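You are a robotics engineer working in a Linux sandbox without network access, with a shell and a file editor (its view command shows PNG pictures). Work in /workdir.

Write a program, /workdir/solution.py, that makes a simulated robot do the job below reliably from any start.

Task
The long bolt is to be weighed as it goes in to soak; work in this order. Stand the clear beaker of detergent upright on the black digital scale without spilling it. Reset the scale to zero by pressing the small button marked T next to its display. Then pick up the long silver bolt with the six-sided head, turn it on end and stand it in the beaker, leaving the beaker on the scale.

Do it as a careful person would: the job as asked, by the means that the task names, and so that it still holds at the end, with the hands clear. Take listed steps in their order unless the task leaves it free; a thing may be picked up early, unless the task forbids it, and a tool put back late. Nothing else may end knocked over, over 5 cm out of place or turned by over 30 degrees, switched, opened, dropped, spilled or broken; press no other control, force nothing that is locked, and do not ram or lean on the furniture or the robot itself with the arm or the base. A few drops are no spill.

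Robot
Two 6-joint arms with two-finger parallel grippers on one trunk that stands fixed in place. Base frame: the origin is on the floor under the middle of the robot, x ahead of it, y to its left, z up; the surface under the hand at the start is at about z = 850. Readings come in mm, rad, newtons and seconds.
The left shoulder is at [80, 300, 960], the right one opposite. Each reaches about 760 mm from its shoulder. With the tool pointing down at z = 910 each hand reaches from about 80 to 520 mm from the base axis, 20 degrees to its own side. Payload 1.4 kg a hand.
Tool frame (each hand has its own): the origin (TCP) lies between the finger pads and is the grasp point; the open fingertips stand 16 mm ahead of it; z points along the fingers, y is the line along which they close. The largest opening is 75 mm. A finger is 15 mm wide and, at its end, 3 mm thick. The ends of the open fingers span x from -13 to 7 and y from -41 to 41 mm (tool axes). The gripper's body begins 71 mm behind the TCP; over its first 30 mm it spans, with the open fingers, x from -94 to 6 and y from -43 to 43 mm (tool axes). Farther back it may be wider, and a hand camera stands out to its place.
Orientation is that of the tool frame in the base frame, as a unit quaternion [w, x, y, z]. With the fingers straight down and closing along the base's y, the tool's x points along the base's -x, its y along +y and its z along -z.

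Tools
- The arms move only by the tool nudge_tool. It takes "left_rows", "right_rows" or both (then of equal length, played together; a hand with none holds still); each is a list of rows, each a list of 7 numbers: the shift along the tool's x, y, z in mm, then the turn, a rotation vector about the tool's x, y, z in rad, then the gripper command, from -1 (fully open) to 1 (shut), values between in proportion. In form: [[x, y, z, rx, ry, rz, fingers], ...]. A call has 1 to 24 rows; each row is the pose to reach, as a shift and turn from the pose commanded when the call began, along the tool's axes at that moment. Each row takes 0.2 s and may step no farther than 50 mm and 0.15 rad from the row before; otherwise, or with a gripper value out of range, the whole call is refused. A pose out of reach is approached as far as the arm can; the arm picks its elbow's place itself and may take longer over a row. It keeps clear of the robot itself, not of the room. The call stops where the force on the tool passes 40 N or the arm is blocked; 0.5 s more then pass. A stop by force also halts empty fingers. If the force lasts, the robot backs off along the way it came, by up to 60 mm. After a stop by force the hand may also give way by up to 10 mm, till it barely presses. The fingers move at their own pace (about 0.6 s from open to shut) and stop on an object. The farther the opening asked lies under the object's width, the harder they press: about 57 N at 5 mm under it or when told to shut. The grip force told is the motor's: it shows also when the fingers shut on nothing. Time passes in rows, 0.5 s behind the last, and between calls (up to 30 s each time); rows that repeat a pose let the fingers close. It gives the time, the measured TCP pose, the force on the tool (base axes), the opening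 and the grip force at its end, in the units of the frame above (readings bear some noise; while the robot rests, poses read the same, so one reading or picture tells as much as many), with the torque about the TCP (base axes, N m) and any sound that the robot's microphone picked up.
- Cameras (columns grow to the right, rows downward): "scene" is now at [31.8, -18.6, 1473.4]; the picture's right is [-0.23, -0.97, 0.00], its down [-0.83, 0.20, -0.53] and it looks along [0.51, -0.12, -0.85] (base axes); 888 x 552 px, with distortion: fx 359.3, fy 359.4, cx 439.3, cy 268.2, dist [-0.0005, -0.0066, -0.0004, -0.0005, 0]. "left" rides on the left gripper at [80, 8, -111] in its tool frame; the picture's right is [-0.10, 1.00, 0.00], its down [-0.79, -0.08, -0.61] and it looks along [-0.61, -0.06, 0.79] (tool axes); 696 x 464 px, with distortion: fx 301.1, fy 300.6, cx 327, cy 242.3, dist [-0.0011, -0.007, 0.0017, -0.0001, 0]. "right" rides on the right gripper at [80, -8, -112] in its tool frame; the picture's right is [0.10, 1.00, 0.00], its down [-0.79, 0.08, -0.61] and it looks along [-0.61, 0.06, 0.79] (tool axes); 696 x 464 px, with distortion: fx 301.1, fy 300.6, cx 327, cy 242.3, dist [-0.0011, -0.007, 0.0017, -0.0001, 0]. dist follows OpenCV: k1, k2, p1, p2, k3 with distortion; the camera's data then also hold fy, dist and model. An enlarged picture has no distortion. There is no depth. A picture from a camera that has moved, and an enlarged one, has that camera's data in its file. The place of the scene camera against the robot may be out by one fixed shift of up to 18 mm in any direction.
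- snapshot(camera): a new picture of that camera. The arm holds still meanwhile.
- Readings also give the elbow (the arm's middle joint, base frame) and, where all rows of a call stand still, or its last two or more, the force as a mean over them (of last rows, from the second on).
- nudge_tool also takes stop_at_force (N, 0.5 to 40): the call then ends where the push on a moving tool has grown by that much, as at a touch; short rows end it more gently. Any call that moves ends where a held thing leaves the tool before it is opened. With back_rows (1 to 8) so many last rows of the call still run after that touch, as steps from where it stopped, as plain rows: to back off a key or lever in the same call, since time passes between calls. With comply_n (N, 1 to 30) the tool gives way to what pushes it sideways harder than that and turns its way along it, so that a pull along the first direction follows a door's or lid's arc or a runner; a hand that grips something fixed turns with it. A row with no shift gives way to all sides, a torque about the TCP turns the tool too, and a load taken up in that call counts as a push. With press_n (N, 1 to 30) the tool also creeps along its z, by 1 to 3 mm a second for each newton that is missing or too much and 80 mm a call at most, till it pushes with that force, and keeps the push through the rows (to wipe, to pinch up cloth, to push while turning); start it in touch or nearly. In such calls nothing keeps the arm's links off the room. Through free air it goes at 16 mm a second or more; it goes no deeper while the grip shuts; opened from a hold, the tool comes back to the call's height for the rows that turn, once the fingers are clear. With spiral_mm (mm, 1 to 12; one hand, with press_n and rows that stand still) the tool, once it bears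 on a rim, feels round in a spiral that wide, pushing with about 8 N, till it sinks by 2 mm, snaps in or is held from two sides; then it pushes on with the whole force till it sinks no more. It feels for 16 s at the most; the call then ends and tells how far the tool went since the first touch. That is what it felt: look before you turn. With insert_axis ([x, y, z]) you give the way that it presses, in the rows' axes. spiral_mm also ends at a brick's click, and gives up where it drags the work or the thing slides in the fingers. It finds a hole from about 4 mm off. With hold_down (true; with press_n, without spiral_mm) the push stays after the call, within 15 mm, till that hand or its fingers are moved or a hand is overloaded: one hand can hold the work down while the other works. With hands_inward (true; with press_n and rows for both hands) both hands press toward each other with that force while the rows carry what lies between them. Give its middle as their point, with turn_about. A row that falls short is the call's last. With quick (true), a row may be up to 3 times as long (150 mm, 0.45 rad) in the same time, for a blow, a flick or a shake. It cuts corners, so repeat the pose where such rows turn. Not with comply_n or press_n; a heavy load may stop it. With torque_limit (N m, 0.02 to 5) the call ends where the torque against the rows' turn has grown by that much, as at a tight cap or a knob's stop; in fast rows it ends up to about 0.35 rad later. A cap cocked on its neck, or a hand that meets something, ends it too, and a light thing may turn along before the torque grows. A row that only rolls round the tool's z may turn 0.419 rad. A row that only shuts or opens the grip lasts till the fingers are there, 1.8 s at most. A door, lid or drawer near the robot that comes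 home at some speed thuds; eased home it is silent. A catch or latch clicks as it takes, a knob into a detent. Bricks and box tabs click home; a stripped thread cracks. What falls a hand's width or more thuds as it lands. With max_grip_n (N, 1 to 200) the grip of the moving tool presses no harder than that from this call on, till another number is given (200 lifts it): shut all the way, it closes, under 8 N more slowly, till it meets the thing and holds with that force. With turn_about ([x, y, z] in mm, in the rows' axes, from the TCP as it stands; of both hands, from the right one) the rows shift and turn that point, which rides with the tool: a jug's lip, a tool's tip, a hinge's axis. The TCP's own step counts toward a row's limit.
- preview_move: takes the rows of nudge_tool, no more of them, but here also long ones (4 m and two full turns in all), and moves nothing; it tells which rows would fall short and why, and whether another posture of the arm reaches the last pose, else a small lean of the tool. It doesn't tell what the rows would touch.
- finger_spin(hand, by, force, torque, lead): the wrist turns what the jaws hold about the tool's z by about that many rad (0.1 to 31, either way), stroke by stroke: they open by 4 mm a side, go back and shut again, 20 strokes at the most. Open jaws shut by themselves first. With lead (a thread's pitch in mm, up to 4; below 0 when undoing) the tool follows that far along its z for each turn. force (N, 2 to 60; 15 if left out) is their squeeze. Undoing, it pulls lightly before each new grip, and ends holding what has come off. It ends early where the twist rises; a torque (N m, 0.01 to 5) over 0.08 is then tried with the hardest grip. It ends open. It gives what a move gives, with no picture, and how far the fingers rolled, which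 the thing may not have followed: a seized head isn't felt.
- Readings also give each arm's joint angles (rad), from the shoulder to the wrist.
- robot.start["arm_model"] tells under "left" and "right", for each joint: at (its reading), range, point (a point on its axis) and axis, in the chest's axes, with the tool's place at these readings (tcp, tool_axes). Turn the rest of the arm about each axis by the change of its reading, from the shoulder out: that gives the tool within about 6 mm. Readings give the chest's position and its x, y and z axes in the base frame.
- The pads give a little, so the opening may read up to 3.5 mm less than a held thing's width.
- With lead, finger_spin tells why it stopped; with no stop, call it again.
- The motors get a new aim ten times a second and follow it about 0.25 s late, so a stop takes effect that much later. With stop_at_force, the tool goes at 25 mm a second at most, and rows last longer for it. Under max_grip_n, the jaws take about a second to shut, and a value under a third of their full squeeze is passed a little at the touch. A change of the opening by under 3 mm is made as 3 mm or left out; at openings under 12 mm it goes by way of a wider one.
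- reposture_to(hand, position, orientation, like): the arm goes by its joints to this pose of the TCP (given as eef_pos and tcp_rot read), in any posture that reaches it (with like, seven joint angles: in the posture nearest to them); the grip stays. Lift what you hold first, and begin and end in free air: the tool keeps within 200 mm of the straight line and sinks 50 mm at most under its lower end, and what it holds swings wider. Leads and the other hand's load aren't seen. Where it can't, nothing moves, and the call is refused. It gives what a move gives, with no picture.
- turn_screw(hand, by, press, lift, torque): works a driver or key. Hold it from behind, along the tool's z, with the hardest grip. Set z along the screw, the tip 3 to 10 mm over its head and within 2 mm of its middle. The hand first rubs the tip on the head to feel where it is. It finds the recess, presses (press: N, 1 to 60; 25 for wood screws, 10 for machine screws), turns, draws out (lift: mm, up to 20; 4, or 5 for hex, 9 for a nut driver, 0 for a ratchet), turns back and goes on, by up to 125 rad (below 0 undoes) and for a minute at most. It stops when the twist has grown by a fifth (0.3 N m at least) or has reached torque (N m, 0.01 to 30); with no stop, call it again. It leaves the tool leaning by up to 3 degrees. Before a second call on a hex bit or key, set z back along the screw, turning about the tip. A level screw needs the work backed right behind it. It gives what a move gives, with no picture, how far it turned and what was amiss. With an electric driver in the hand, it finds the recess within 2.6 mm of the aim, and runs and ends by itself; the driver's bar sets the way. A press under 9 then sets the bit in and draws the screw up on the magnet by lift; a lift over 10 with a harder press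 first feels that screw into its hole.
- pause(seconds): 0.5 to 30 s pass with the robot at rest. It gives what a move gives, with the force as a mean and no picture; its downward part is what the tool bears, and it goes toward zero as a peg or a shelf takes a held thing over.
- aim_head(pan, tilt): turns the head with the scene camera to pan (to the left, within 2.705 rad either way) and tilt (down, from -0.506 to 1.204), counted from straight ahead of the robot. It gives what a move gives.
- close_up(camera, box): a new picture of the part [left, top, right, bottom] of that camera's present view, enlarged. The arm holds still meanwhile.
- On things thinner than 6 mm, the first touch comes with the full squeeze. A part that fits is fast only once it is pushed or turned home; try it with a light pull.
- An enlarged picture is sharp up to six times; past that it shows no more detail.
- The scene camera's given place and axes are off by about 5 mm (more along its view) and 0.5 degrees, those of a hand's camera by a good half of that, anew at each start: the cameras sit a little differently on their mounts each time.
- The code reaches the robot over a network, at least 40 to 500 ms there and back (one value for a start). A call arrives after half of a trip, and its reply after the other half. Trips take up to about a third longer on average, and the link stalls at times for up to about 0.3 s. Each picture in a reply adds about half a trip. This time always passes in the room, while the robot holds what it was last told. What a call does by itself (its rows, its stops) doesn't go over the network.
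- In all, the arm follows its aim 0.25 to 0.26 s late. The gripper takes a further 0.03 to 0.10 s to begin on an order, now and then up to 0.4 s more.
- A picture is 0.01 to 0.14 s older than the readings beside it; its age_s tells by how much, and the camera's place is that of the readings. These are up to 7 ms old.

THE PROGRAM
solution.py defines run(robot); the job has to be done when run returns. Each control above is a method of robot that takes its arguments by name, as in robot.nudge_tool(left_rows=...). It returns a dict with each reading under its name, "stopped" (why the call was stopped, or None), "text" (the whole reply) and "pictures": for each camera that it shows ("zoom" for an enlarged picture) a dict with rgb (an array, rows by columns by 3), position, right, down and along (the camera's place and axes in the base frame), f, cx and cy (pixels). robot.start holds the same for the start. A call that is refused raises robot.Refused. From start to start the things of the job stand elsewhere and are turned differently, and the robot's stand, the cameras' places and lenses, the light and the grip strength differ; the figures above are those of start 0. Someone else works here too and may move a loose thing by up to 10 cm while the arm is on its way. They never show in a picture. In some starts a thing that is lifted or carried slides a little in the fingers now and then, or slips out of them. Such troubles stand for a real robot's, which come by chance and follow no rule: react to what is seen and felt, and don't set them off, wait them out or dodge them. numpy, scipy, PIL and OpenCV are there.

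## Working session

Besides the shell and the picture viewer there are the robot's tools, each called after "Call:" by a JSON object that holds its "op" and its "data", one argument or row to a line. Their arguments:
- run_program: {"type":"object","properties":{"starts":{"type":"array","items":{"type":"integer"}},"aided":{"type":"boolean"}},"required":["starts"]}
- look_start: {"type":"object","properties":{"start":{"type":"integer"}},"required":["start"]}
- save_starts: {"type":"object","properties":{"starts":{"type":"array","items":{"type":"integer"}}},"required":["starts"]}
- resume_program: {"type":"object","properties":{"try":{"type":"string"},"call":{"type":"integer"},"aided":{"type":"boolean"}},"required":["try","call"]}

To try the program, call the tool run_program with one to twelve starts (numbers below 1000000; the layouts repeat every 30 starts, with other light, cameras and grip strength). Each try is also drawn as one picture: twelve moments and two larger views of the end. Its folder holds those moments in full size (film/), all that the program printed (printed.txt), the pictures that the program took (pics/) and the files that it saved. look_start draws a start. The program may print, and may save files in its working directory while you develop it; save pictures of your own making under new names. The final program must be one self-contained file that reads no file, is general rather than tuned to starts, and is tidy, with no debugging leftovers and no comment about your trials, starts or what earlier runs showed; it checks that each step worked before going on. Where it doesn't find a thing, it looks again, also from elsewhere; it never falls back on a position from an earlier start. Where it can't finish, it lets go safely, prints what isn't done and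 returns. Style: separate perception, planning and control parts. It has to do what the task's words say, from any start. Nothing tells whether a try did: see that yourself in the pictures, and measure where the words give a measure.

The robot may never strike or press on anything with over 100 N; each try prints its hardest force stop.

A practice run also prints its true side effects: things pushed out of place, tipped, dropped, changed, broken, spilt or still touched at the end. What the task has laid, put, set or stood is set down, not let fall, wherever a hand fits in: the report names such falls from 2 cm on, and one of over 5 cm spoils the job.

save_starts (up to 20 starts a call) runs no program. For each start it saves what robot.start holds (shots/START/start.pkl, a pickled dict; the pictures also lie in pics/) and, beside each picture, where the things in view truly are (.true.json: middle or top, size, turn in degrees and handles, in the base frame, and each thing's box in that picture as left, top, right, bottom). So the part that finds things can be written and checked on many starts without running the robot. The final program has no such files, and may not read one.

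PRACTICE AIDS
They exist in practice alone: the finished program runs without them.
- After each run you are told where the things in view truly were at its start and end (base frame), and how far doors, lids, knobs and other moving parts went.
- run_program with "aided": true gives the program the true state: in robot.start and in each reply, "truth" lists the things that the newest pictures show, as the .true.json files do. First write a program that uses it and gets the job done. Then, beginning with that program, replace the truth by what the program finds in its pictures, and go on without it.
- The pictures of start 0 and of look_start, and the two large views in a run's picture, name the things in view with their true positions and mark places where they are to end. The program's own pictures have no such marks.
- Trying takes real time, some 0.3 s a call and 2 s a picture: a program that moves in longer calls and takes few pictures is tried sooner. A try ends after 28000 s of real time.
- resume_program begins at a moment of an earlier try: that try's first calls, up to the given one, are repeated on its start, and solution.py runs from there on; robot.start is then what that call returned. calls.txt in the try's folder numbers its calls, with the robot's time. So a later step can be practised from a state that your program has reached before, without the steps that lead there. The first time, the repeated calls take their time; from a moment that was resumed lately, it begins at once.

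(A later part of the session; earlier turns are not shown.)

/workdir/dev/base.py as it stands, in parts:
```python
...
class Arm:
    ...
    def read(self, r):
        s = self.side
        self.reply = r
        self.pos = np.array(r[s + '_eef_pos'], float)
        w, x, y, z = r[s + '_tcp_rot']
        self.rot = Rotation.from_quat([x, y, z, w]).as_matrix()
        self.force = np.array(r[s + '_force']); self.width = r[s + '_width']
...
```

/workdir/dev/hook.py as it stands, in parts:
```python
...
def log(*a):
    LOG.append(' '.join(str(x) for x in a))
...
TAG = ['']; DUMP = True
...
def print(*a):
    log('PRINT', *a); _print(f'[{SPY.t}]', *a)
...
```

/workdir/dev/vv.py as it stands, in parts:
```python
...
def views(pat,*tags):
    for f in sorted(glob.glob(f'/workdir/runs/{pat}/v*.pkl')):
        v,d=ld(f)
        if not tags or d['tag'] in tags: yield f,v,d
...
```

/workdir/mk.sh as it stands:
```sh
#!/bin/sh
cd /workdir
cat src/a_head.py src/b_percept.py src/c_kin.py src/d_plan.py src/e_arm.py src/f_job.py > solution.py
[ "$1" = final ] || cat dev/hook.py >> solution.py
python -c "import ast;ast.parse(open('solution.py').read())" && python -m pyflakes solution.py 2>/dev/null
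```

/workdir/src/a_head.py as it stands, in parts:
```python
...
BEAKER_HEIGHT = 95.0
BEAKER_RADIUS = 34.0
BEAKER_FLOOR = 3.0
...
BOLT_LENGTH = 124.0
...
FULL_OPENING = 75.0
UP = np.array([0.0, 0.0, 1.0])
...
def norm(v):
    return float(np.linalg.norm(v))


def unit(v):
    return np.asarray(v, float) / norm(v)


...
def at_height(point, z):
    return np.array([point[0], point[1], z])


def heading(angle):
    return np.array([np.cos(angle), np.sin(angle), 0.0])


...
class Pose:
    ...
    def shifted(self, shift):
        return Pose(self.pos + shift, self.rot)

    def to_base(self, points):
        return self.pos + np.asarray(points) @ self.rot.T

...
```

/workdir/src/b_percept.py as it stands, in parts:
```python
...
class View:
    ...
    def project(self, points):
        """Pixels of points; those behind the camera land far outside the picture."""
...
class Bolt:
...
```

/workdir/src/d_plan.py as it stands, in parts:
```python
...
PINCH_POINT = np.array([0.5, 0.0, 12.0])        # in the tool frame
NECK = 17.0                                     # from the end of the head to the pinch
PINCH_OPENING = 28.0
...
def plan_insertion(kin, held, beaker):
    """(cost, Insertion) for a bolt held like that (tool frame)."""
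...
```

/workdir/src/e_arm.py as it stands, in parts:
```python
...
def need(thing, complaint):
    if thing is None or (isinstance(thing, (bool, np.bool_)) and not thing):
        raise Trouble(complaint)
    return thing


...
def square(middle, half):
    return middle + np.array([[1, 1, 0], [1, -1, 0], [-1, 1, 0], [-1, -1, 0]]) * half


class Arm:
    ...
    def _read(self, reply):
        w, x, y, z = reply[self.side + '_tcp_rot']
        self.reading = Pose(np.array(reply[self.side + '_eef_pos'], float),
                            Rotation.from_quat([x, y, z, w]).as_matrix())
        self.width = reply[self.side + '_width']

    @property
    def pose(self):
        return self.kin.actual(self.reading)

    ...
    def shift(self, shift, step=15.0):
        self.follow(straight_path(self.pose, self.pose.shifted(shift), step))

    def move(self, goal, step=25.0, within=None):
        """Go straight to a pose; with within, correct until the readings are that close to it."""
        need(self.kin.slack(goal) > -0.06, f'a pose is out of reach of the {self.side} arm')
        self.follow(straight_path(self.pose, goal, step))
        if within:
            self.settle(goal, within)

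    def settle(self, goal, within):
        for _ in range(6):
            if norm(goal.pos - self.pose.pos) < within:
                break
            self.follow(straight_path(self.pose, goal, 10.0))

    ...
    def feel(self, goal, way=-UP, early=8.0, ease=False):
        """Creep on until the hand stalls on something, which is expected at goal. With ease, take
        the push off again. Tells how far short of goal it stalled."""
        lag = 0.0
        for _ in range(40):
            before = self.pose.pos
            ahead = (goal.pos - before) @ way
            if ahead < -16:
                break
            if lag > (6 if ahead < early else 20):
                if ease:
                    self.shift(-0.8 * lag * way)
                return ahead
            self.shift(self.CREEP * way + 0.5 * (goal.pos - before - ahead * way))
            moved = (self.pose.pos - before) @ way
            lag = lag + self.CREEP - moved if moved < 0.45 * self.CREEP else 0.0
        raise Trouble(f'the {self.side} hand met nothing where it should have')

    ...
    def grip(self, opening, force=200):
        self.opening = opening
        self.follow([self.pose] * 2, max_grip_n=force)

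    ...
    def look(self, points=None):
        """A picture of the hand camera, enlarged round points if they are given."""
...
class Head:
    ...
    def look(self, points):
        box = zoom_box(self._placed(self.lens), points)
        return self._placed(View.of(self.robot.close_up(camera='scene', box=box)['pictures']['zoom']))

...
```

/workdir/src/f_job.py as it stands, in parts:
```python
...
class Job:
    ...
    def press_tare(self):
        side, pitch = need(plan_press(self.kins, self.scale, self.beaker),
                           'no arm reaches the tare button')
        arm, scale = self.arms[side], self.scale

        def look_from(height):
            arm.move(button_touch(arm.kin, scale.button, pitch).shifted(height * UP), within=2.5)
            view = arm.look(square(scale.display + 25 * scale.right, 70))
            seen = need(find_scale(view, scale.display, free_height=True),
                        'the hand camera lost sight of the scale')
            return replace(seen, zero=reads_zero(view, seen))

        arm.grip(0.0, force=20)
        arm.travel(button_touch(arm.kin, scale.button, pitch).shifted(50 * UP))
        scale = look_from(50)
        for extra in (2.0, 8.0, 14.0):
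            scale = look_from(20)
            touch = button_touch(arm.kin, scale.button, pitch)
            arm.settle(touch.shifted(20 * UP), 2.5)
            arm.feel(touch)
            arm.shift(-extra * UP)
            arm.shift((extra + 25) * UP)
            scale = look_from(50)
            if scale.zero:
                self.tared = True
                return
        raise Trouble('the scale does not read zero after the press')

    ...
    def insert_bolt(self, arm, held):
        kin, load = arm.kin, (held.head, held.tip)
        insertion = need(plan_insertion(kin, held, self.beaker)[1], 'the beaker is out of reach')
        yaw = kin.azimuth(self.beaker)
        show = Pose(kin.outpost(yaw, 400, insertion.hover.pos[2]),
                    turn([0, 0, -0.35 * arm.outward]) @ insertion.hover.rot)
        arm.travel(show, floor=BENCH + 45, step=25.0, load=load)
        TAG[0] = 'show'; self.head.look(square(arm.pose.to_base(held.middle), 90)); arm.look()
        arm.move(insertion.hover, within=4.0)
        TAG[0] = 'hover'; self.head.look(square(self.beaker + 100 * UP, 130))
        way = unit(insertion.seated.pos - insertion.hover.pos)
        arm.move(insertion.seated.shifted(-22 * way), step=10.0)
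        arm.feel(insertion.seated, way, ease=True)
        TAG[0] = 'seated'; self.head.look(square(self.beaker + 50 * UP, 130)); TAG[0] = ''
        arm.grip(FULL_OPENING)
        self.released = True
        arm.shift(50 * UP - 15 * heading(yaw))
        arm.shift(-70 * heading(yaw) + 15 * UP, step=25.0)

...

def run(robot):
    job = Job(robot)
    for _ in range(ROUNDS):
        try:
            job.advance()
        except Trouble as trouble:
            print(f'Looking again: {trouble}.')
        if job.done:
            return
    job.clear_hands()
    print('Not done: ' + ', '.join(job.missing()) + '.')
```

View /workdir/view/m.png

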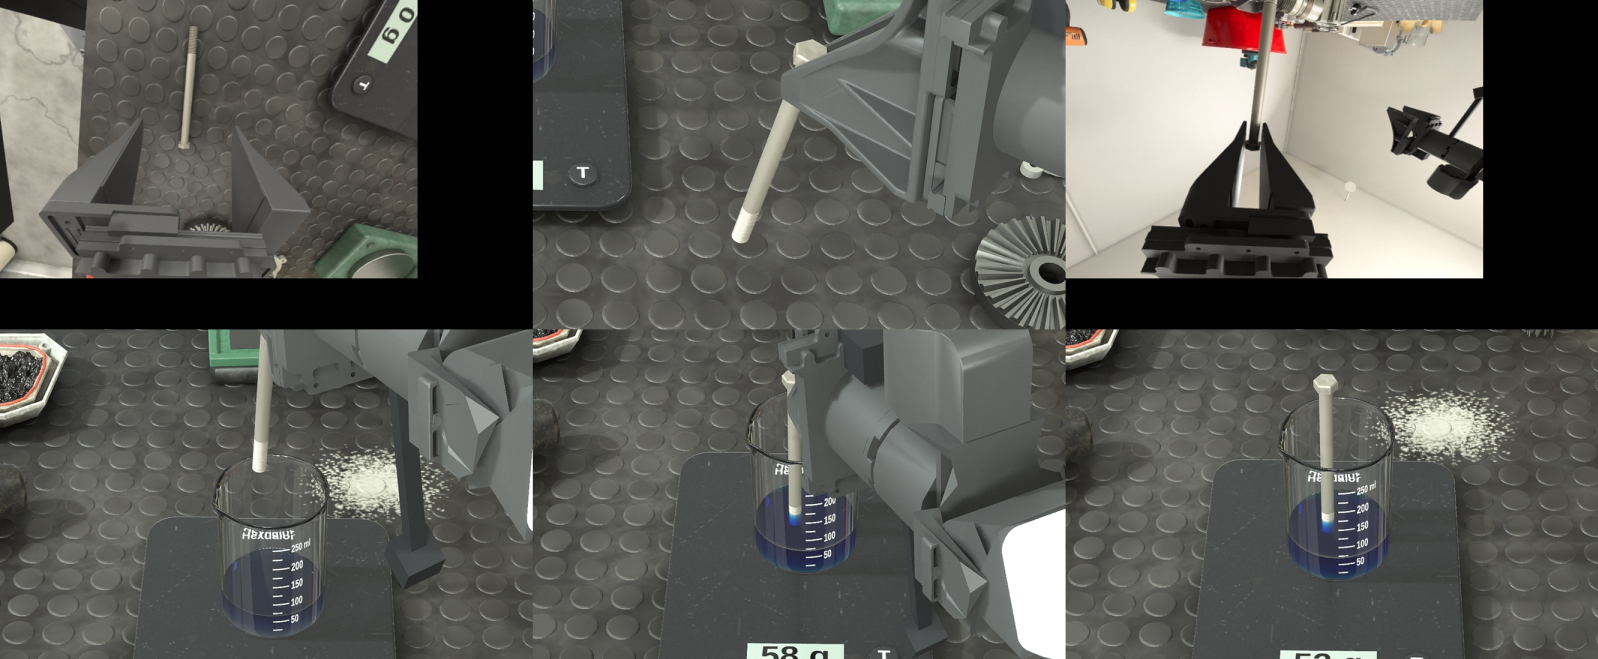

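```bash
cd /workdir; cat > dev/lg.sh <<'E'
#!/bin/sh
# usage: lg.sh run from to
awk -v a=$2 -v b=$3 '{ if (match($0,/^   [#v][0-9]+/)) n=substr($0,5,RLENGTH-4)+0; if (n>=a && n<=b) print }' /workdir/runs/$1/log.txt | grep -v "<park" | sed 's/ F \[[^]]*\]//; s/shift<feel/feel/; s/<move_b[a-z]*//; s/settle<move/settle/' | awk '/TRUTH/{printf "%s", " |T" substr($0,12); next} /^ =/{printf "%s",$0; next} {printf "\n%s",$0}' | sed 's/  */ /g; s/yaw/y/g'; echo
E
chmod +x dev/lg.sh; dev/lg.sh 008_start3 36 200
```

```text
 #36 60.0 l 6r [445.2 104.8 938.4] p59 w 68.2 21.7 move<carry_beaker |T cup [441.0, 105.0, 917.0] y -70.0 tilt 4 [867.0, 968.0]
 #37 62.0 l 5r [449.8 104.2 957.5] p61 w 68.2 20.9 settle<carry_beaker |T cup [446.0, 103.0, 936.0] y -70.0 tilt 1 [887.0, 984.0] |T cup [446.0, 102.0, 936.0] y -70.0 tilt 1 [888.0, 985.0]
 v038 left sight_beaker = fit_beaker [446.9 104.4 892.9]
 #39 65.6 l 9r [526.3 73.4 973.4] p64 w 68.2 21.5 move<carry_beaker |T cup [524.0, 71.0, 952.0] y -69.0 tilt 1 [903.0, 1001.0]
 #40 67.3 l 4r [527.4 75.9 960.8] p62 w 68.2 21.8 settle<carry_beaker |T cup [524.0, 74.0, 939.0] y -69.0 tilt 0 [892.0, 987.0]
 v041 left sight_beaker = fit_beaker [526.4 75.9 894.6]
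 #42 70.8 l 9r [601.3 46.4 961.9] p62 w 68.2 21.3 move<carry_beaker |T cup [599.0, 45.0, 940.0] y -69.0 tilt 0 [892.0, 987.0]
 v043 left sight_beaker = fit_beaker [600.7 46.1 895.7]
 #44 74.2 l 9r [675.9 18.5 961.6] p62 w 68.2 21.8 move<carry_beaker |T cup [673.0, 16.0, 939.0] y -68.0 tilt 1 [891.0, 987.0]
 v045 left sight_beaker = fit_beaker [674.8 18.7 895.6]
 #46 76.1 l 1r [676.7 20.4 959.5] p62 w 68.2 21.5 feel<carry_beaker |T cup [674.0, 18.0, 936.0] y -68.0 tilt 1 [888.0, 985.0]
 #47 77.2 l 1r [677.3 20.1 958. ] p62 w 68.2 21.3 feel<carry_beaker |T cup [675.0, 18.0, 935.0] y -68.0 tilt 1 [887.0, 983.0]
 #48 78.3 l 1r [677.2 21. 951.1] p62 w 68.2 21.0 feel<carry_beaker |T cup [675.0, 19.0, 928.0] y -68.0 tilt 1 [880.0, 976.0]
 #49 79.4 l 1r [677.8 20.6 951.1] p62 w 68.2 21.7 feel<carry_beaker 
 #50 80.5 l 1r [677.1 21. 945. ] p62 w 68.2 21.1 feel<carry_beaker |T cup [675.0, 19.0, 922.0] y -68.0 tilt 1 [874.0, 970.0]
 #51 81.6 l 1r [676.9 20.3 941.2] p62 w 68.2 21.5 feel<carry_beaker |T cup [675.0, 19.0, 918.0] y -68.0 tilt 1 [870.0, 966.0]
 #52 82.8 l 1r [677.5 20.3 938.9] p62 w 68.2 21.0 feel<carry_beaker |T cup [675.0, 19.0, 916.0] y -68.0 tilt 0 [868.0, 964.0]
 #53 83.9 l 1r [679. 19.4 939. ] p63 w 68.2 21.2 feel<carry_beaker |T cup [677.0, 18.0, 916.0] y -68.0 tilt 1 [868.0, 964.0]
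 #54 85.0 l 1r [681.2 18.2 939. ] p64 w 68.2 20.6 feel<carry_beaker |T cup [680.0, 17.0, 916.0] y -68.0 tilt 1 [868.0, 964.0]
 #55 86.1 l 1r [681.4 18.4 939.2] p64 w 68.2 21.6 feel<carry_beaker 
 #56 87.5 l 2r [679.7 18.7 937.7] p64 w 74.9 0.1 grip |T cup [680.0, 17.0, 915.0] y -68.0 tilt 0 [868.0, 963.0]
 #57 89.9 l 7r [619.3 46.8 948.2] p63 w 74.9 0.0 shift 
 v061 scene see_scale = find_scale Scale(btn [575.9 -35.6 871. ] zero None) = reads_zero False
 v062 scene overview
 v063 scene locate_beaker = fit_beaker [682.5 14.6 868. ] = plan_press (right, 0.79)
 #64 104.0 r 2r [ 382.5 -413.2 1147.6] p85 w 0.6 0.1 grip<press_tare 
 #65 108.1 r 16r [570.3 -43. 944.6] p46 w 0.6 0.0 travel<press_tare 
 #66 109.2 r 1r [568.6 -39.3 932.3] p45 w 0.6 0.2 settle<travel<press_tare 
 #67 110.3 r 1r [569.7 -38.8 936.4] p45 w 0.6 0.1 move<look_from<press_tare 
 v068 right look_from = find_scale Scale(btn [572.6 -36.3 873.9] zero None) = reads_zero False
 #69 112.6 r 4r [566.4 -38.4 912.6] p45 w 0.6 0.1 move<look_from<press_tare 
 #70 113.7 r 1r [565.1 -39.6 906.1] p45 w 0.6 0.1 settle<look_from 
 #71 114.8 r 1r [564.7 -39.1 905.7] p45 w 0.6 0.0 settle<look_from 
 #72 115.9 r 1r [563.8 -39.4 905.8] p45 w 0.6 0.0 settle<look_from 
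 #73 117.1 r 1r [566.6 -39.4 912.3] p45 w 0.6 0.0 settle<look_from 
 #74 118.2 r 1r [567.3 -39.5 911.4] p45 w 0.6 0.2 settle<look_from 
 #75 119.3 r 1r [566.1 -39.8 909.5] p45 w 0.6 0.0 settle<look_from 
 v076 right look_from = find_scale Scale(btn [572. -37.9 874.2] zero None) = reads_zero False
 #77 121.0 r 1r [564.8 -40.5 904.5] p45 w 0.6 0.1 feel<press_tare 
 #78 122.1 r 1r [565.1 -40.8 902.1] p45 w 0.6 0.1 feel<press_tare 
 #79 123.2 r 1r [565.2 -40.8 899.7] p45 w 0.6 0.0 feel<press_tare 
 #80 124.3 r 1r [565.3 -41.7 896.5] p45 w 0.6 0.0 feel<press_tare 
 #81 125.4 r 1r [564.9 -41.3 891.8] p45 w 0.6 0.1 feel<press_tare 
 #82 126.5 r 1r [565.3 -41.5 887.8] p45 w 0.6 0.1 feel<press_tare 
 #83 127.6 r 1r [565.7 -41.1 885.8] p46 w 0.6 0.0 feel<press_tare 
 #84 128.7 r 1r [566. -40.3 884.5] p46 w 0.6 0.1 feel<press_tare ['heard: click']
 #85 129.8 r 1r [569.8 -39.3 885.2] p47 w 0.6 0.1 feel<press_tare 
 #86 130.8 r 1r [570.7 -38.2 884.9] p48 w 0.6 0.0 shift<press_tare 
 #87 132.6 r 4r [563.9 -42.4 887.3] p44 w 0.6 0.1 shift<press_tare 
 #88 134.5 r 5r [564.1 -42.6 931.7] p44 w 0.6 0.1 move<look_from<press_tare 
 #89 135.6 r 1r [564.4 -40.3 939.2] p45 w 0.6 0.1 settle<look_from 
 v090 right look_from = find_scale Scale(btn [573.1 -38.3 875.2] zero None) = reads_zero True
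 v093 scene see_scale = find_scale Scale(btn [576. -35.6 871. ] zero None) = reads_zero True
 v094 scene overview
 v095 scene locate_beaker = fit_beaker [682.5 14.7 868. ]
 v096 scene overview
 v097 scene locate_bolt = fit_bolt Bolt(mid [ 412.7 -100. 855. ] y 103 len 123 axis [-21.7 97.6 0. ]) = plan_neck_pinch Pinch(right at 17.0 s1 a14 b0)
 #98 148.8 r 12r [ 437.3 -247.4 1054.3] p45 w 74.9 0.1 travel<take_bolt 
 #99 151.9 r 11r [ 416.4 -120.6 924.4] p13 w 74.9 0.0 travel<take_bolt 
 v100 right take_bolt = fit_bolt Bolt(mid [ 410.9 -101.4 855. ] y 102 len 123 axis [-20.6 97.9 0. ])
 #101 155.0 r 4r [ 422.3 -145.9 888.1] p14 w 48.3 0.1 move<take_bolt 
 #102 156.2 r 1r [ 420.9 -147.4 885.7] p14 w 30.4 0.0 settle<take_bolt 
 #103 157.3 r 1r [ 420.7 -148.5 885.9] p14 w 28.2 0.0 settle<take_bolt 
 #104 158.5 r 1r [ 420.6 -149.9 887.9] p14 w 28.2 0.1 settle<take_bolt 
 #105 159.6 r 1r [ 421.2 -148.9 886.5] p14 w 28.2 0.2 feel<take_bolt 
 #106 160.7 r 1r [ 422. -149.3 884.6] p14 w 28.2 0.0 feel<take_bolt 
 #107 161.8 r 1r [ 421.1 -148.7 880.8] p14 w 28.2 0.1 feel<take_bolt 
 #108 162.9 r 1r [ 420.5 -148.3 878.1] p14 w 28.2 0.0 feel<take_bolt 
 #109 164.0 r 1r [ 422.2 -147.9 876.9] p14 w 28.2 0.0 feel<take_bolt 
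 #110 165.1 r 1r [ 420.7 -148.7 873.2] p14 w 28.2 0.0 feel<take_bolt 
 #111 166.2 r 1r [ 420.8 -148.9 869.1] p14 w 28.2 0.0 feel<take_bolt 
 #112 167.3 r 1r [ 421.3 -148.8 865.5] p14 w 28.2 0.0 feel<take_bolt 
 #113 168.4 r 1r [ 421.3 -148.6 865.3] p14 w 28.2 0.6 feel<take_bolt 
 #114 169.5 r 1r [ 421.2 -148.3 865.1] p15 w 28.2 0.3 feel<take_bolt 
 #115 171.0 r 2r [ 415.8 -149. 864.7] p15 w 12.8 54.2 grip<take_bolt |T bolt [409.0, -99.0, 856.0] y 100.0 tilt 3 [850.0, 863.0]
 #116 173.3 r 7r [ 420.8 -149.4 889.7] p13 w 12.8 53.4 move<take_bolt |T bolt [414.0, -100.0, 879.0] y 100.0 tilt 2 [871.0, 887.0]
 #117 176.8 r 13r [ 431.2 -125.9 995.5] p45 w 12.8 53.7 travel<insert_bolt |T bolt [406.0, -92.0, 968.0] y 139.0 tilt 54 [933.0, 1004.0]
 #118 180.3 r 13r [ 418.8 -122. 1099.8] p80 w 12.8 53.5 travel<insert_bolt |T bolt [427.0, -108.0, 1051.0] y 78.0 tilt 94 [988.0, 1114.0]
 v119 scene show
 v120 right show
 #121 184.9 r 13r [ 654.8 6.1 1106.8] p81 w 12.8 54.2 move<insert_bolt |T bolt [668.0, 17.0, 1057.0] y 45.0 tilt 95 [994.0, 1119.0]
 #122 186.6 r 4r [ 660.3 6.3 1094.3] p80 w 12.8 54.3 settle<insert_bolt |T bolt [672.0, 18.0, 1044.0] y 53.0 tilt 94 [981.0, 1106.0]
 v123 scene hover
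 #124 190.8 r 12r [ 667.5 10.4 1008. ] p81 w 12.8 53.9 move<insert_bolt |T bolt [680.0, 22.0, 958.0] y 50.0 tilt 95 [895.0, 1020.0]
 #125 191.8 r 1r [ 667.8 7.9 1004.2] p81 w 12.8 53.9 feel<insert_bolt |T bolt [679.0, 21.0, 954.0] y 50.0 tilt 95 [891.0, 1017.0]
 #126 193.0 r 1r [667.7 7.4 999.2] p81 w 12.8 54.0 feel<insert_bolt |T bolt [679.0, 21.0, 949.0] y 50.0 tilt 95 [886.0, 1012.0]
 #127 194.1 r 1r [667.1 7.5 996.3] p81 w 12.8 54.4 feel<insert_bolt |T bolt [679.0, 21.0, 946.0] y 48.0 tilt 95 [884.0, 1009.0]
 #128 195.1 r 1r [666.8 7.4 992.9] p81 w 6.1 53.3 feel<insert_bolt |T bolt [683.0, 20.0, 943.0] y -19.0 tilt 90 [881.0, 1006.0]
 #129 196.2 r 1r [666.9 7.3 987.5] p81 w 6.1 54.2 feel<insert_bolt |T bolt [683.0, 20.0, 938.0] y -20.0 tilt 90 [876.0, 1001.0]
 #130 197.3 r 1r [667.9 7.5 982.4] p80 w 6.1 54.2 feel<insert_bolt |T bolt [684.0, 20.0, 934.0] y -23.0 tilt 90 [872.0, 997.0]
 #131 198.4 r 1r [668.9 8.1 982.6] p81 w 6.1 54.6 feel<insert_bolt |T bolt [685.0, 21.0, 934.0] y -15.0 tilt 90 [872.0, 997.0]
 #132 199.5 r 1r [670. 8.7 982.6] p82 w 5.8 54.2 feel<insert_bolt |T bolt [686.0, 21.0, 934.0] y -31.0 tilt 90 [872.0, 996.0]
 #133 200.7 r 1r [670.2 8.5 982.8] p82 w 5.8 54.0 feel<insert_bolt 
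 v134 scene seated
 #135 202.9 r 2r [669.7 7.9 980.6] p81 w 74.9 0.0 grip<insert_bolt |T bolt [687.0, 21.0, 934.0] y -95.0 tilt 89 [872.0, 996.0]
 #136 205.1 r 6r [ 658.7 1.9 1013.6] p80 w 74.9 0.1 shift<insert_bolt 
 #137 206.9 r 5r [ 595.8 -29.9 1035.3] p80 w 74.9 0.0 shift<insert_bolt 
 v140 scene see_scale = find_scale Scale(btn [576. -35.6 871. ] zero None) = reads_zero False
 v141 scene overview
 v142 scene locate_beaker = fit_beaker [682.4 14.6 868. ]
 v143 scene final
left bend [ 0. 0. 0. -2.2 -0.5 -1.8] trim [-9.3 3.6 1.7] mount [ 0.7 -0.9 -2.5]
right bend [ 0. 0. 0. -1.4 0.7 -0.5] trim [-7.3 -1.1 -1.1] mount [ 0.1 7.4 -3.3]
```

```bash
cd /workdir; python - <<'E'
b=open('src/b_percept.py').read()
b+='''

def bar_contrast(view, first, last, count):
    """How much brighter than both its sides a bolt-wide bar is, at points along each segment."""
    side = np.cross(last - first, first - view.pose.pos)
    side = (side / np.linalg.norm(side, axis=-1, keepdims=True))[..., None, :]
    points = np.linspace(first, last, count, axis=-2)
    pixel = norm(points.reshape(-1, 3).mean(0) - view.pose.pos) / view.focal[0]
    shade = np.log(cv2.GaussianBlur(view.rgb.mean(2), (0, 0), 0.8 / pixel) + 10)
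    far_left, left, right, far_right = (
        ndimage.map_coordinates(shade.T, np.moveaxis(view.project(points + offset * side), -1, 0),
                                order=1, mode='nearest') for offset in (-7.5, -2, 2, 7.5))
    return np.clip(np.minimum(left, right) - np.maximum(far_left, far_right), -0.1, 0.6)


def find_held_bolt(view, tool, pinch):
    """The bolt that hangs from a point between the fingers, all in the tool frame."""
    angles, offsets = np.meshgrid(np.radians(np.arange(-45, 60)), np.arange(-12.0, 13))
    axes = np.c_[np.cos(angles.ravel()), np.zeros(angles.size), np.sin(angles.ravel())]
    roots = pinch + np.outer(offsets, [0, 0, 1])
    score = bar_contrast(view, tool.to_base(roots + 25 * axes), tool.to_base(roots + 88 * axes),
                         16).mean(-1)
    if score.max() < 0.15:
        return None
    best = score > 0.93 * score.max()
    root, axis = roots[best].mean(0), unit(axes[best].mean(0))
    along = bar_contrast(view, *tool.to_base([root + 40 * axis, root + 140 * axis]), 101)
    tip = root + (40 + np.cumsum(along - 0.35 * score.max()).argmax()) * axis
    return Bolt(tip - BOLT_LENGTH * axis, tip)


def bolt_in_beaker(view, foot):
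    """Whether a bright bar rises from the beaker's floor through its mouth."""
    grid = np.array([[x, y, 0.0] for x, y in itertools.product(np.arange(-30, 31, 4), repeat=2)
                     if np.hypot(x, y) < BEAKER_RADIUS - 2])
    tips = foot + np.repeat(grid, len(grid), 0) + BEAKER_FLOOR * UP
    axes = foot + np.tile(grid, (len(grid), 1)) + BEAKER_HEIGHT * UP - tips
    axes /= np.linalg.norm(axes, axis=1, keepdims=True)
    return bool(bar_contrast(view, tips + 25 * axes, tips + 105 * axes, 12).mean(-1).max() > 0.25)
'''
open('src/b_percept.py','w').write(b)
d=open('src/d_plan.py').read()
d=d.replace("NECK = 17.0 ","NECK = 22.0 ")
open('src/d_plan.py','w').write(d)
e=open('src/e_arm.py').read()
e=e.replace("        self.width = reply[self.side + '_width']\n","        self.width = reply[self.side + '_width']\n        self.clicked = 'click' in reply.get('text', '')\n")
e=e.replace("            if lag > (6 if ahead < early else 20):","            if self.clicked or lag > (6 if ahead < early else 20):")
e=e.replace("        lag = 0.0\n        for _ in range(40):","        lag, self.clicked = 0.0, False\n        for _ in range(40):")
open('src/e_arm.py','w').write(e)
f=open('src/f_job.py').read()
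f=f.replace("""            arm.shift(-extra * UP)
            arm.shift((extra + 25) * UP)
""","""            if not arm.clicked:
                arm.shift(-extra * UP)
""").replace("for extra in (2.0, 8.0, 14.0)","for extra in (5.0, 10.0, 15.0)")
old=f[f.index("        TAG[0] = 'show'"):f.index("def run(robot)")]
new='''        view = self.head.look(square(arm.pose.to_base(held.middle), 100))
        held = need(find_held_bolt(view, arm.pose, PINCH_POINT), 'the bolt is not seen in the hand')
        need(norm(held.tip - PINCH_POINT) > BEAKER_HEIGHT - 8, 'the bolt is held too near its middle')
        insertion = need(plan_insertion(kin, held, self.beaker)[1], 'the bolt is held askew')
        arm.move(insertion.hover.shifted(8 * UP))
        arm.settle(insertion.hover, 5.0)
        TAG[0] = 'hover'; self.head.look(square(self.beaker + 100 * UP, 130)); TAG[0] = ''
        way = unit(insertion.seated.pos - insertion.hover.pos)
        arm.move(insertion.seated.shifted(-22 * way), step=10.0)
        arm.feel(insertion.seated, way, early=14.0, ease=True)
        arm.grip(FULL_OPENING)
        self.released = True
        arm.move(arm.pose.shifted(50 * UP - 15 * heading(yaw)), step=12.0, within=10.0)
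        arm.shift(-70 * heading(yaw) + 15 * UP, step=25.0)

    def bolt_stands(self):
        view = self.head.look(square(self.beaker + 50 * UP, 100))
        return not self.scale.zero and bolt_in_beaker(view, self.beaker)


'''
f=f.replace(old,new)
open('src/f_job.py','w').write(f)
E
cd dev; python - <<'E'
from vv import *
for f,v,d in views('008*','show','hover'):
    if d['kind']!='scene': continue
    t0=time.time(); t=Pose(*d['arms']['right'][:2]); b=find_held_bolt(v,t,np.array([.5,0,12])); print(b.tip,np.degrees(np.arcsin(b.axis[2])),t.to_base(b.middle),d['truth']['long hex bolt']['centre'],time.time()-t0)
for f,v,d in views('008*','final','locate_beaker'):
    t0=time.time(); print(f[-8:],bolt_in_beaker(v,at_height(d['truth']['cup of bath detergent']['centre'],d['truth']['cup of bath detergent']['foot_top_z'][0])),time.time()-t0)
E
cd ..; ./mk.sh
```

```text
[115.6   0.   47.4] 16.40004021338286 [ 432.1 -107.9 1039.2] [427.0, -108.0, 1051.0] 0.03851819038391113
[118.7   0.   60.9] 17.600014623153623 [ 687.9   20.2 1028.2] [672.0, 18.0, 1044.0] 0.03526735305786133
v027.pkl False 0.2900505065917969
v063.pkl True 0.24499130249023438
v095.pkl True 0.23762154579162598
v142.pkl True 0.2317655086517334
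v143.pkl True 0.2452394962310791
```

Call:
{"op": "run_program", "data": {
  "starts": [13,21,5,1],
  "aided": true
}}

```text
start 13: the program ran to its end; ended at 292 s after 212 calls; force stops 0; side effects: none; picture: runs/009_start13/film.png
truly, at the start (base frame, mm): cup of bath detergent middle [508.0, 208.0, 897.0], turned -72.0 degrees; small digital scale pan top [778.0, -30.0, 868.0], turned -90.0 degrees; small digital scale tare button middle [674.0, -85.0, 869.0], slid to -0.0 (shut 0.0, open 2.0); long hex bolt middle [468.0, -219.0, 856.0], turned 96.0 degrees; face gear middle [605.0, -360.0, 857.0], turned -90.0 degrees; scorched armature middle [520.0, -550.0, 871.0], turned -90.0 degrees; grease brush middle [445.0, -570.0, 858.0], turned -90.0 degrees; new armature middle [595.0, -550.0, 871.0], turned -90.0 degrees; ball bearing started in its seat middle [725.0, -400.0, 872.0], slid to 0.0 (shut 0.0, open 6.0); motor end shield middle [725.0, -400.0, 860.0], turned -90.0 degrees; fuse test key middle [721.0, -606.0, 880.0], slid to -0.0 (shut 0.0, open 2.0)
truly, at the end (base frame, mm): cup of bath detergent middle [748.0, -40.0, 915.0], turned -102.0 degrees; small digital scale pan top [778.0, -30.0, 868.0], turned -90.0 degrees; small digital scale tare button middle [674.0, -85.0, 869.0], slid to -0.0 (shut 0.0, open 2.0); long hex bolt middle [468.0, -219.0, 856.0], turned 96.0 degrees; scorched armature middle [520.0, -550.0, 871.0], turned -90.0 degrees; grease brush middle [445.0, -570.0, 858.0], turned -90.0 degrees; face gear middle [605.0, -360.0, 857.0], turned -90.0 degrees; new armature middle [595.0, -550.0, 871.0], turned -90.0 degrees; ball bearing started in its seat middle [725.0, -400.0, 872.0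], slid to 0.0 (shut 0.0, open 6.0); crank gear in the case middle [764.0, 406.0, 917.0], turned to -0.0 degrees (shut 0.0, open 360.0); motor end shield middle [725.0, -400.0, 860.0], turned -90.0 degrees
truly, parts that move: small digital scale tare button slides from 0 (shut) to 2 (open) mm: -0 at the start, -0 to -0 on the way, -0 at the end; ball bearing started in its seat slides from 0 (shut) to 6 (open) mm: 0 at the start, 0 to 0 on the way, 0 at the end; fuse test key slides from 0 (shut) to 2 (open) mm: -0 at the start, -0 to -0 on the way, -0 at the end; crank gear in the case turns from 0 (shut) to 360 (open) degrees: -0 at the start, -0 to -0 on the way, -0 at the end; press ram slides from 0 (shut) to 32 (open) mm: 0 at the start, 0 to 0 on the way, 0 at the end; hammer armature turns from 0 (shut) to 360 (open) degrees: -0 at the start, -0 to -0 on the way, -0 at the end; bit case lid turns from 0 (shut) to 170 (open) degrees: -0 at the start, -0 to -0 on the way, -0 at the end; press lever turns from 0 (shut) to 140 (open) degrees: -0 at the start, -0 to -0 on the way, -0 at the end
[207.6] Looking again: the beaker is not to be seen.
[224.1] Looking again: the beaker is not to be seen.
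[240.6] Looking again: the beaker is not to be seen.
[257.4] Looking again: the beaker is not to be seen.
[274.1] Looking again: the beaker is not to be seen.
[290.8] Looking again: the beaker is not to be seen.
[290.8] Not done: standing the beaker on the scale, zeroing the scale, standing the bolt in the beaker.
end 290.8 212

start 21: the program ran to its end; ended at 223 s after 181 calls; force stops 0; side effects: none; picture: runs/009_start21/film.png
truly, at the start (base frame, mm): cup of bath detergent middle [589.0, 208.0, 897.0], turned 177.0 degrees; small digital scale pan top [728.0, -30.0, 868.0], turned -90.0 degrees; small digital scale tare button middle [624.0, -85.0, 869.0], slid to -0.0 (shut 0.0, open 2.0); long hex bolt middle [564.0, -255.0, 856.0], turned 159.0 degrees; face gear middle [555.0, -360.0, 857.0], turned -90.0 degrees; scorched armature middle [470.0, -550.0, 871.0], turned -90.0 degrees; grease brush middle [395.0, -570.0, 858.0], turned -90.0 degrees; new armature middle [545.0, -550.0, 871.0], turned -90.0 degrees; motor end shield middle [675.0, -400.0, 860.0], turned -90.0 degrees; crank gear in the case middle [714.0, 406.0, 917.0], turned to -0.0 degrees (shut 0.0, open 360.0); hammer gear case middle [770.0, 306.0, 894.0], turned -67.0 degrees; hammer plug middle [687.0, 566.0, 866.0], turned -60.0 degrees; fuse test key middle [671.0, -606.0, 880.0], slid to -0.0 (shut 0.0, open 2.0); small digital scale middle [710.0, -30.0, 859.0], turned -90.0 degrees; hammer armature middle [796.0, 459.0, 893.0], turned to -0.0 degrees (shut 0.0, open 360.0)
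truly, at the end (base frame, mm): cup of bath detergent middle [708.0, -24.0, 915.0], turned 160.0 degrees; small digital scale pan top [728.0, -30.0, 868.0], turned -90.0 degrees; small digital scale tare button middle [624.0, -85.0, 869.0], slid to -0.0 (shut 0.0, open 2.0); long hex bolt middle [701.0, -25.0, 926.0], turned 12.0 degrees; scorched armature middle [470.0, -550.0, 871.0], turned -90.0 degrees; grease brush middle [395.0, -570.0, 858.0], turned -90.0 degrees; face gear middle [555.0, -360.0, 857.0], turned -90.0 degrees; new armature middle [545.0, -550.0, 871.0], turned -90.0 degrees; crank gear in the case middle [714.0, 406.0, 917.0], turned to -0.0 degrees (shut 0.0, open 360.0); ball bearing started in its seat middle [675.0, -400.0, 872.0], slid to 0.0 (shut 0.0, open 6.0); motor end shield middle [675.0, -400.0, 860.0], turned -90.0 degrees; fuse test key middle [671.0, -606.0, 880.0], slid to -0.0 (shut 0.0, open 2.0); hammer plug middle [687.0, 566.0, 866.0], turned -60.0 degrees
truly, parts that move: small digital scale tare button slides from 0 (shut) to 2 (open) mm: -0 at the start, -0 to 0.5 on the way, -0 at the end; crank gear in the case turns from 0 (shut) to 360 (open) degrees: -0 at the start, -0 to -0 on the way, -0 at the end; fuse test key slides from 0 (shut) to 2 (open) mm: -0 at the start, -0 to -0 on the way, -0 at the end; hammer armature turns from 0 (shut) to 360 (open) degrees: -0 at the start, -0 to -0 on the way, -0 at the end; press ram slides from 0 (shut) to 32 (open) mm: 0 at the start, 0 to 0 on the way, 0 at the end; ball bearing started in its seat slides from 0 (shut) to 6 (open) mm: 0 at the start, 0 to 0 on the way, 0 at the end; bit case lid turns from 0 (shut) to 170 (open) degrees: -0 at the start, -0 to -0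 on the way, -0 at the end; armature tester switch turns from -9 (shut) to 9 (open) degrees: -9 at the start, -9 to -9 on the way, -9 at the end
end 221.5 181

start 5: the program ran to its end; ended at 232 s after 199 calls; force stops 0; side effects: none; picture: runs/009_start5/film.png
truly, at the start (base frame, mm): cup of bath detergent middle [505.0, 232.0, 897.0], turned -43.0 degrees; small digital scale pan top [728.0, 20.0, 868.0], turned -90.0 degrees; small digital scale tare button middle [624.0, -35.0, 869.0], slid to -0.0 (shut 0.0, open 2.0); long hex bolt middle [436.0, -120.0, 856.0], turned -178.0 degrees; face gear middle [555.0, -310.0, 857.0], turned -90.0 degrees; scorched armature middle [470.0, -500.0, 871.0], turned -90.0 degrees; grease brush middle [395.0, -520.0, 858.0], turned -90.0 degrees; new armature middle [545.0, -500.0, 871.0], turned -90.0 degrees; ball bearing started in its seat middle [675.0, -350.0, 872.0], slid to 0.0 (shut 0.0, open 6.0); motor end shield middle [675.0, -350.0, 860.0], turned -90.0 degrees; fuse test key middle [671.0, -556.0, 880.0], slid to -0.0 (shut 0.0, open 2.0); cartridge fuse middle [660.0, -639.0, 855.0], turned -90.0 degrees; crank gear in the case middle [714.0, 456.0, 917.0], turned to -0.0 degrees (shut 0.0, open 360.0); cartridge fuse middle [690.0, -639.0, 855.0], turned -90.0 degrees
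truly, at the end (base frame, mm): cup of bath detergent middle [720.0, 26.0, 915.0], turned -57.0 degrees; small digital scale pan top [728.0, 20.0, 868.0], turned -90.0 degrees; small digital scale tare button middle [624.0, -35.0, 869.0], slid to -0.0 (shut 0.0, open 2.0); long hex bolt middle [716.0, 20.0, 927.0], turned 13.0 degrees; scorched armature middle [470.0, -500.0, 871.0], turned -90.0 degrees; grease brush middle [395.0, -520.0, 858.0], turned -90.0 degrees; new armature middle [545.0, -500.0, 871.0], turned -90.0 degrees; face gear middle [555.0, -310.0, 857.0], turned -90.0 degrees; crank gear in the case middle [714.0, 456.0, 917.0], turned to -0.0 degrees (shut 0.0, open 360.0); ball bearing started in its seat middle [675.0, -350.0, 872.0], slid to 0.0 (shut 0.0, open 6.0); fuse test key middle [671.0, -556.0, 880.0], slid to -0.0 (shut 0.0, open 2.0); motor end shield middle [675.0, -350.0, 860.0], turned -90.0 degrees
truly, parts that move: small digital scale tare button slides from 0 (shut) to 2 (open) mm: -0 at the start, -0 to 0.8 on the way, -0 at the end; ball bearing started in its seat slides from 0 (shut) to 6 (open) mm: 0 at the start, 0 to 0 on the way, 0 at the end; fuse test key slides from 0 (shut) to 2 (open) mm: -0 at the start, -0 to -0 on the way, -0 at the end; crank gear in the case turns from 0 (shut) to 360 (open) degrees: -0 at the start, -0 to -0 on the way, -0 at the end; press ram slides from 0 (shut) to 32 (open) mm: 0 at the start, 0 to 0 on the way, 0 at the end; armature tester switch turns from -9 (shut) to 9 (open) degrees: -9 at the start, -9 to -9 on the way, -9 at the end; hammer armature turns from 0 (shut) to 360 (open) degrees: -0 at the start, -0 to -0 on the way, -0 at the end; bit case lid turns from 0 (shut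) to 170 (open) degrees: -0 at the start, -0 to -0 on the way, -0 at the end
end 231.5 199

start 1: the program ran to its end; ended at 155 s after 126 calls; force stops 0; side effects: none; picture: runs/009_start1/film.png
truly, at the start (base frame, mm): cup of bath detergent middle [527.0, 228.0, 897.0], turned 176.0 degrees; small digital scale pan top [678.0, -30.0, 868.0], turned -90.0 degrees; small digital scale tare button middle [574.0, -85.0, 869.0], slid to -0.0 (shut 0.0, open 2.0); long hex bolt middle [412.0, -204.0, 856.0], turned -163.0 degrees; face gear middle [505.0, -360.0, 857.0], turned -90.0 degrees; motor end shield middle [625.0, -400.0, 860.0], turned -90.0 degrees; scorched armature middle [420.0, -550.0, 871.0], turned -90.0 degrees; new armature middle [495.0, -550.0, 871.0], turned -90.0 degrees; grease brush middle [345.0, -570.0, 858.0], turned -90.0 degrees; crank gear in the case middle [664.0, 406.0, 917.0], turned to -0.0 degrees (shut 0.0, open 360.0); small digital scale middle [660.0, -30.0, 859.0], turned -90.0 degrees; fuse test key middle [621.0, -606.0, 880.0], slid to -0.0 (shut 0.0, open 2.0); hammer gear case middle [720.0, 306.0, 894.0], turned -67.0 degrees; press ram middle [790.0, -320.0, 1042.0], slid to 0.0 (shut 0.0, open 32.0); hammer plug middle [637.0, 566.0, 866.0], turned -60.0 degrees; armature tester switch middle [729.0, -594.0, 885.0], turned to -9.0 degrees (shut -9.0, open 9.0)
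truly, at the end (base frame, mm): cup of bath detergent middle [678.0, -36.0, 915.0], turned 158.0 degrees; small digital scale pan top [678.0, -30.0, 868.0], turned -90.0 degrees; small digital scale tare button middle [574.0, -85.0, 869.0], slid to -0.0 (shut 0.0, open 2.0); long hex bolt middle [679.0, -31.0, 928.0], turned -156.0 degrees; scorched armature middle [420.0, -550.0, 871.0], turned -90.0 degrees; face gear middle [505.0, -360.0, 857.0], turned -90.0 degrees; new armature middle [495.0, -550.0, 871.0], turned -90.0 degrees; grease brush middle [345.0, -570.0, 858.0], turned -90.0 degrees; crank gear in the case middle [664.0, 406.0, 917.0], turned to -0.0 degrees (shut 0.0, open 360.0); ball bearing started in its seat middle [625.0, -400.0, 872.0], slid to 0.0 (shut 0.0, open 6.0); motor end shield middle [625.0, -400.0, 860.0], turned -90.0 degrees; fuse test key middle [621.0, -606.0, 880.0], slid to -0.0 (shut 0.0, open 2.0); hammer plug middle [637.0, 566.0, 866.0], turned -60.0 degrees; hammer gear case middle [720.0, 306.0, 894.0], turned -67.0 degrees; press ram middle [790.0, -320.0, 1042.0], slid to 0.0 (shut 0.0, open 32.0); hammer armature middle [746.0, 459.0, 893.0], turned to -0.0 degrees (shut 0.0, open 360.0)
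truly, parts that move: small digital scale tare button slides from 0 (shut) to 2 (open) mm: -0 at the start, -0 to 1.5 on the way, -0 at the end; crank gear in the case turns from 0 (shut) to 360 (open) degrees: -0 at the start, -0 to -0 on the way, -0 at the end; fuse test key slides from 0 (shut) to 2 (open) mm: -0 at the start, -0 to -0 on the way, -0 at the end; press ram slides from 0 (shut) to 32 (open) mm: 0 at the start, 0 to 0 on the way, 0 at the end; armature tester switch turns from -9 (shut) to 9 (open) degrees: -9 at the start, -9 to -9 on the way, -9 at the end; hammer armature turns from 0 (shut) to 360 (open) degrees: -0 at the start, -0 to -0 on the way, -0 at the end; ball bearing started in its seat slides from 0 (shut) to 6 (open) mm: 0 at the start, 0 to 0 on the way, 0 at the end; bit case lid turns from 0 (shut) to 170 (open) degrees: -0 at the start, -0 to -0 on the way, -0 at the end
end 153.8 126
```

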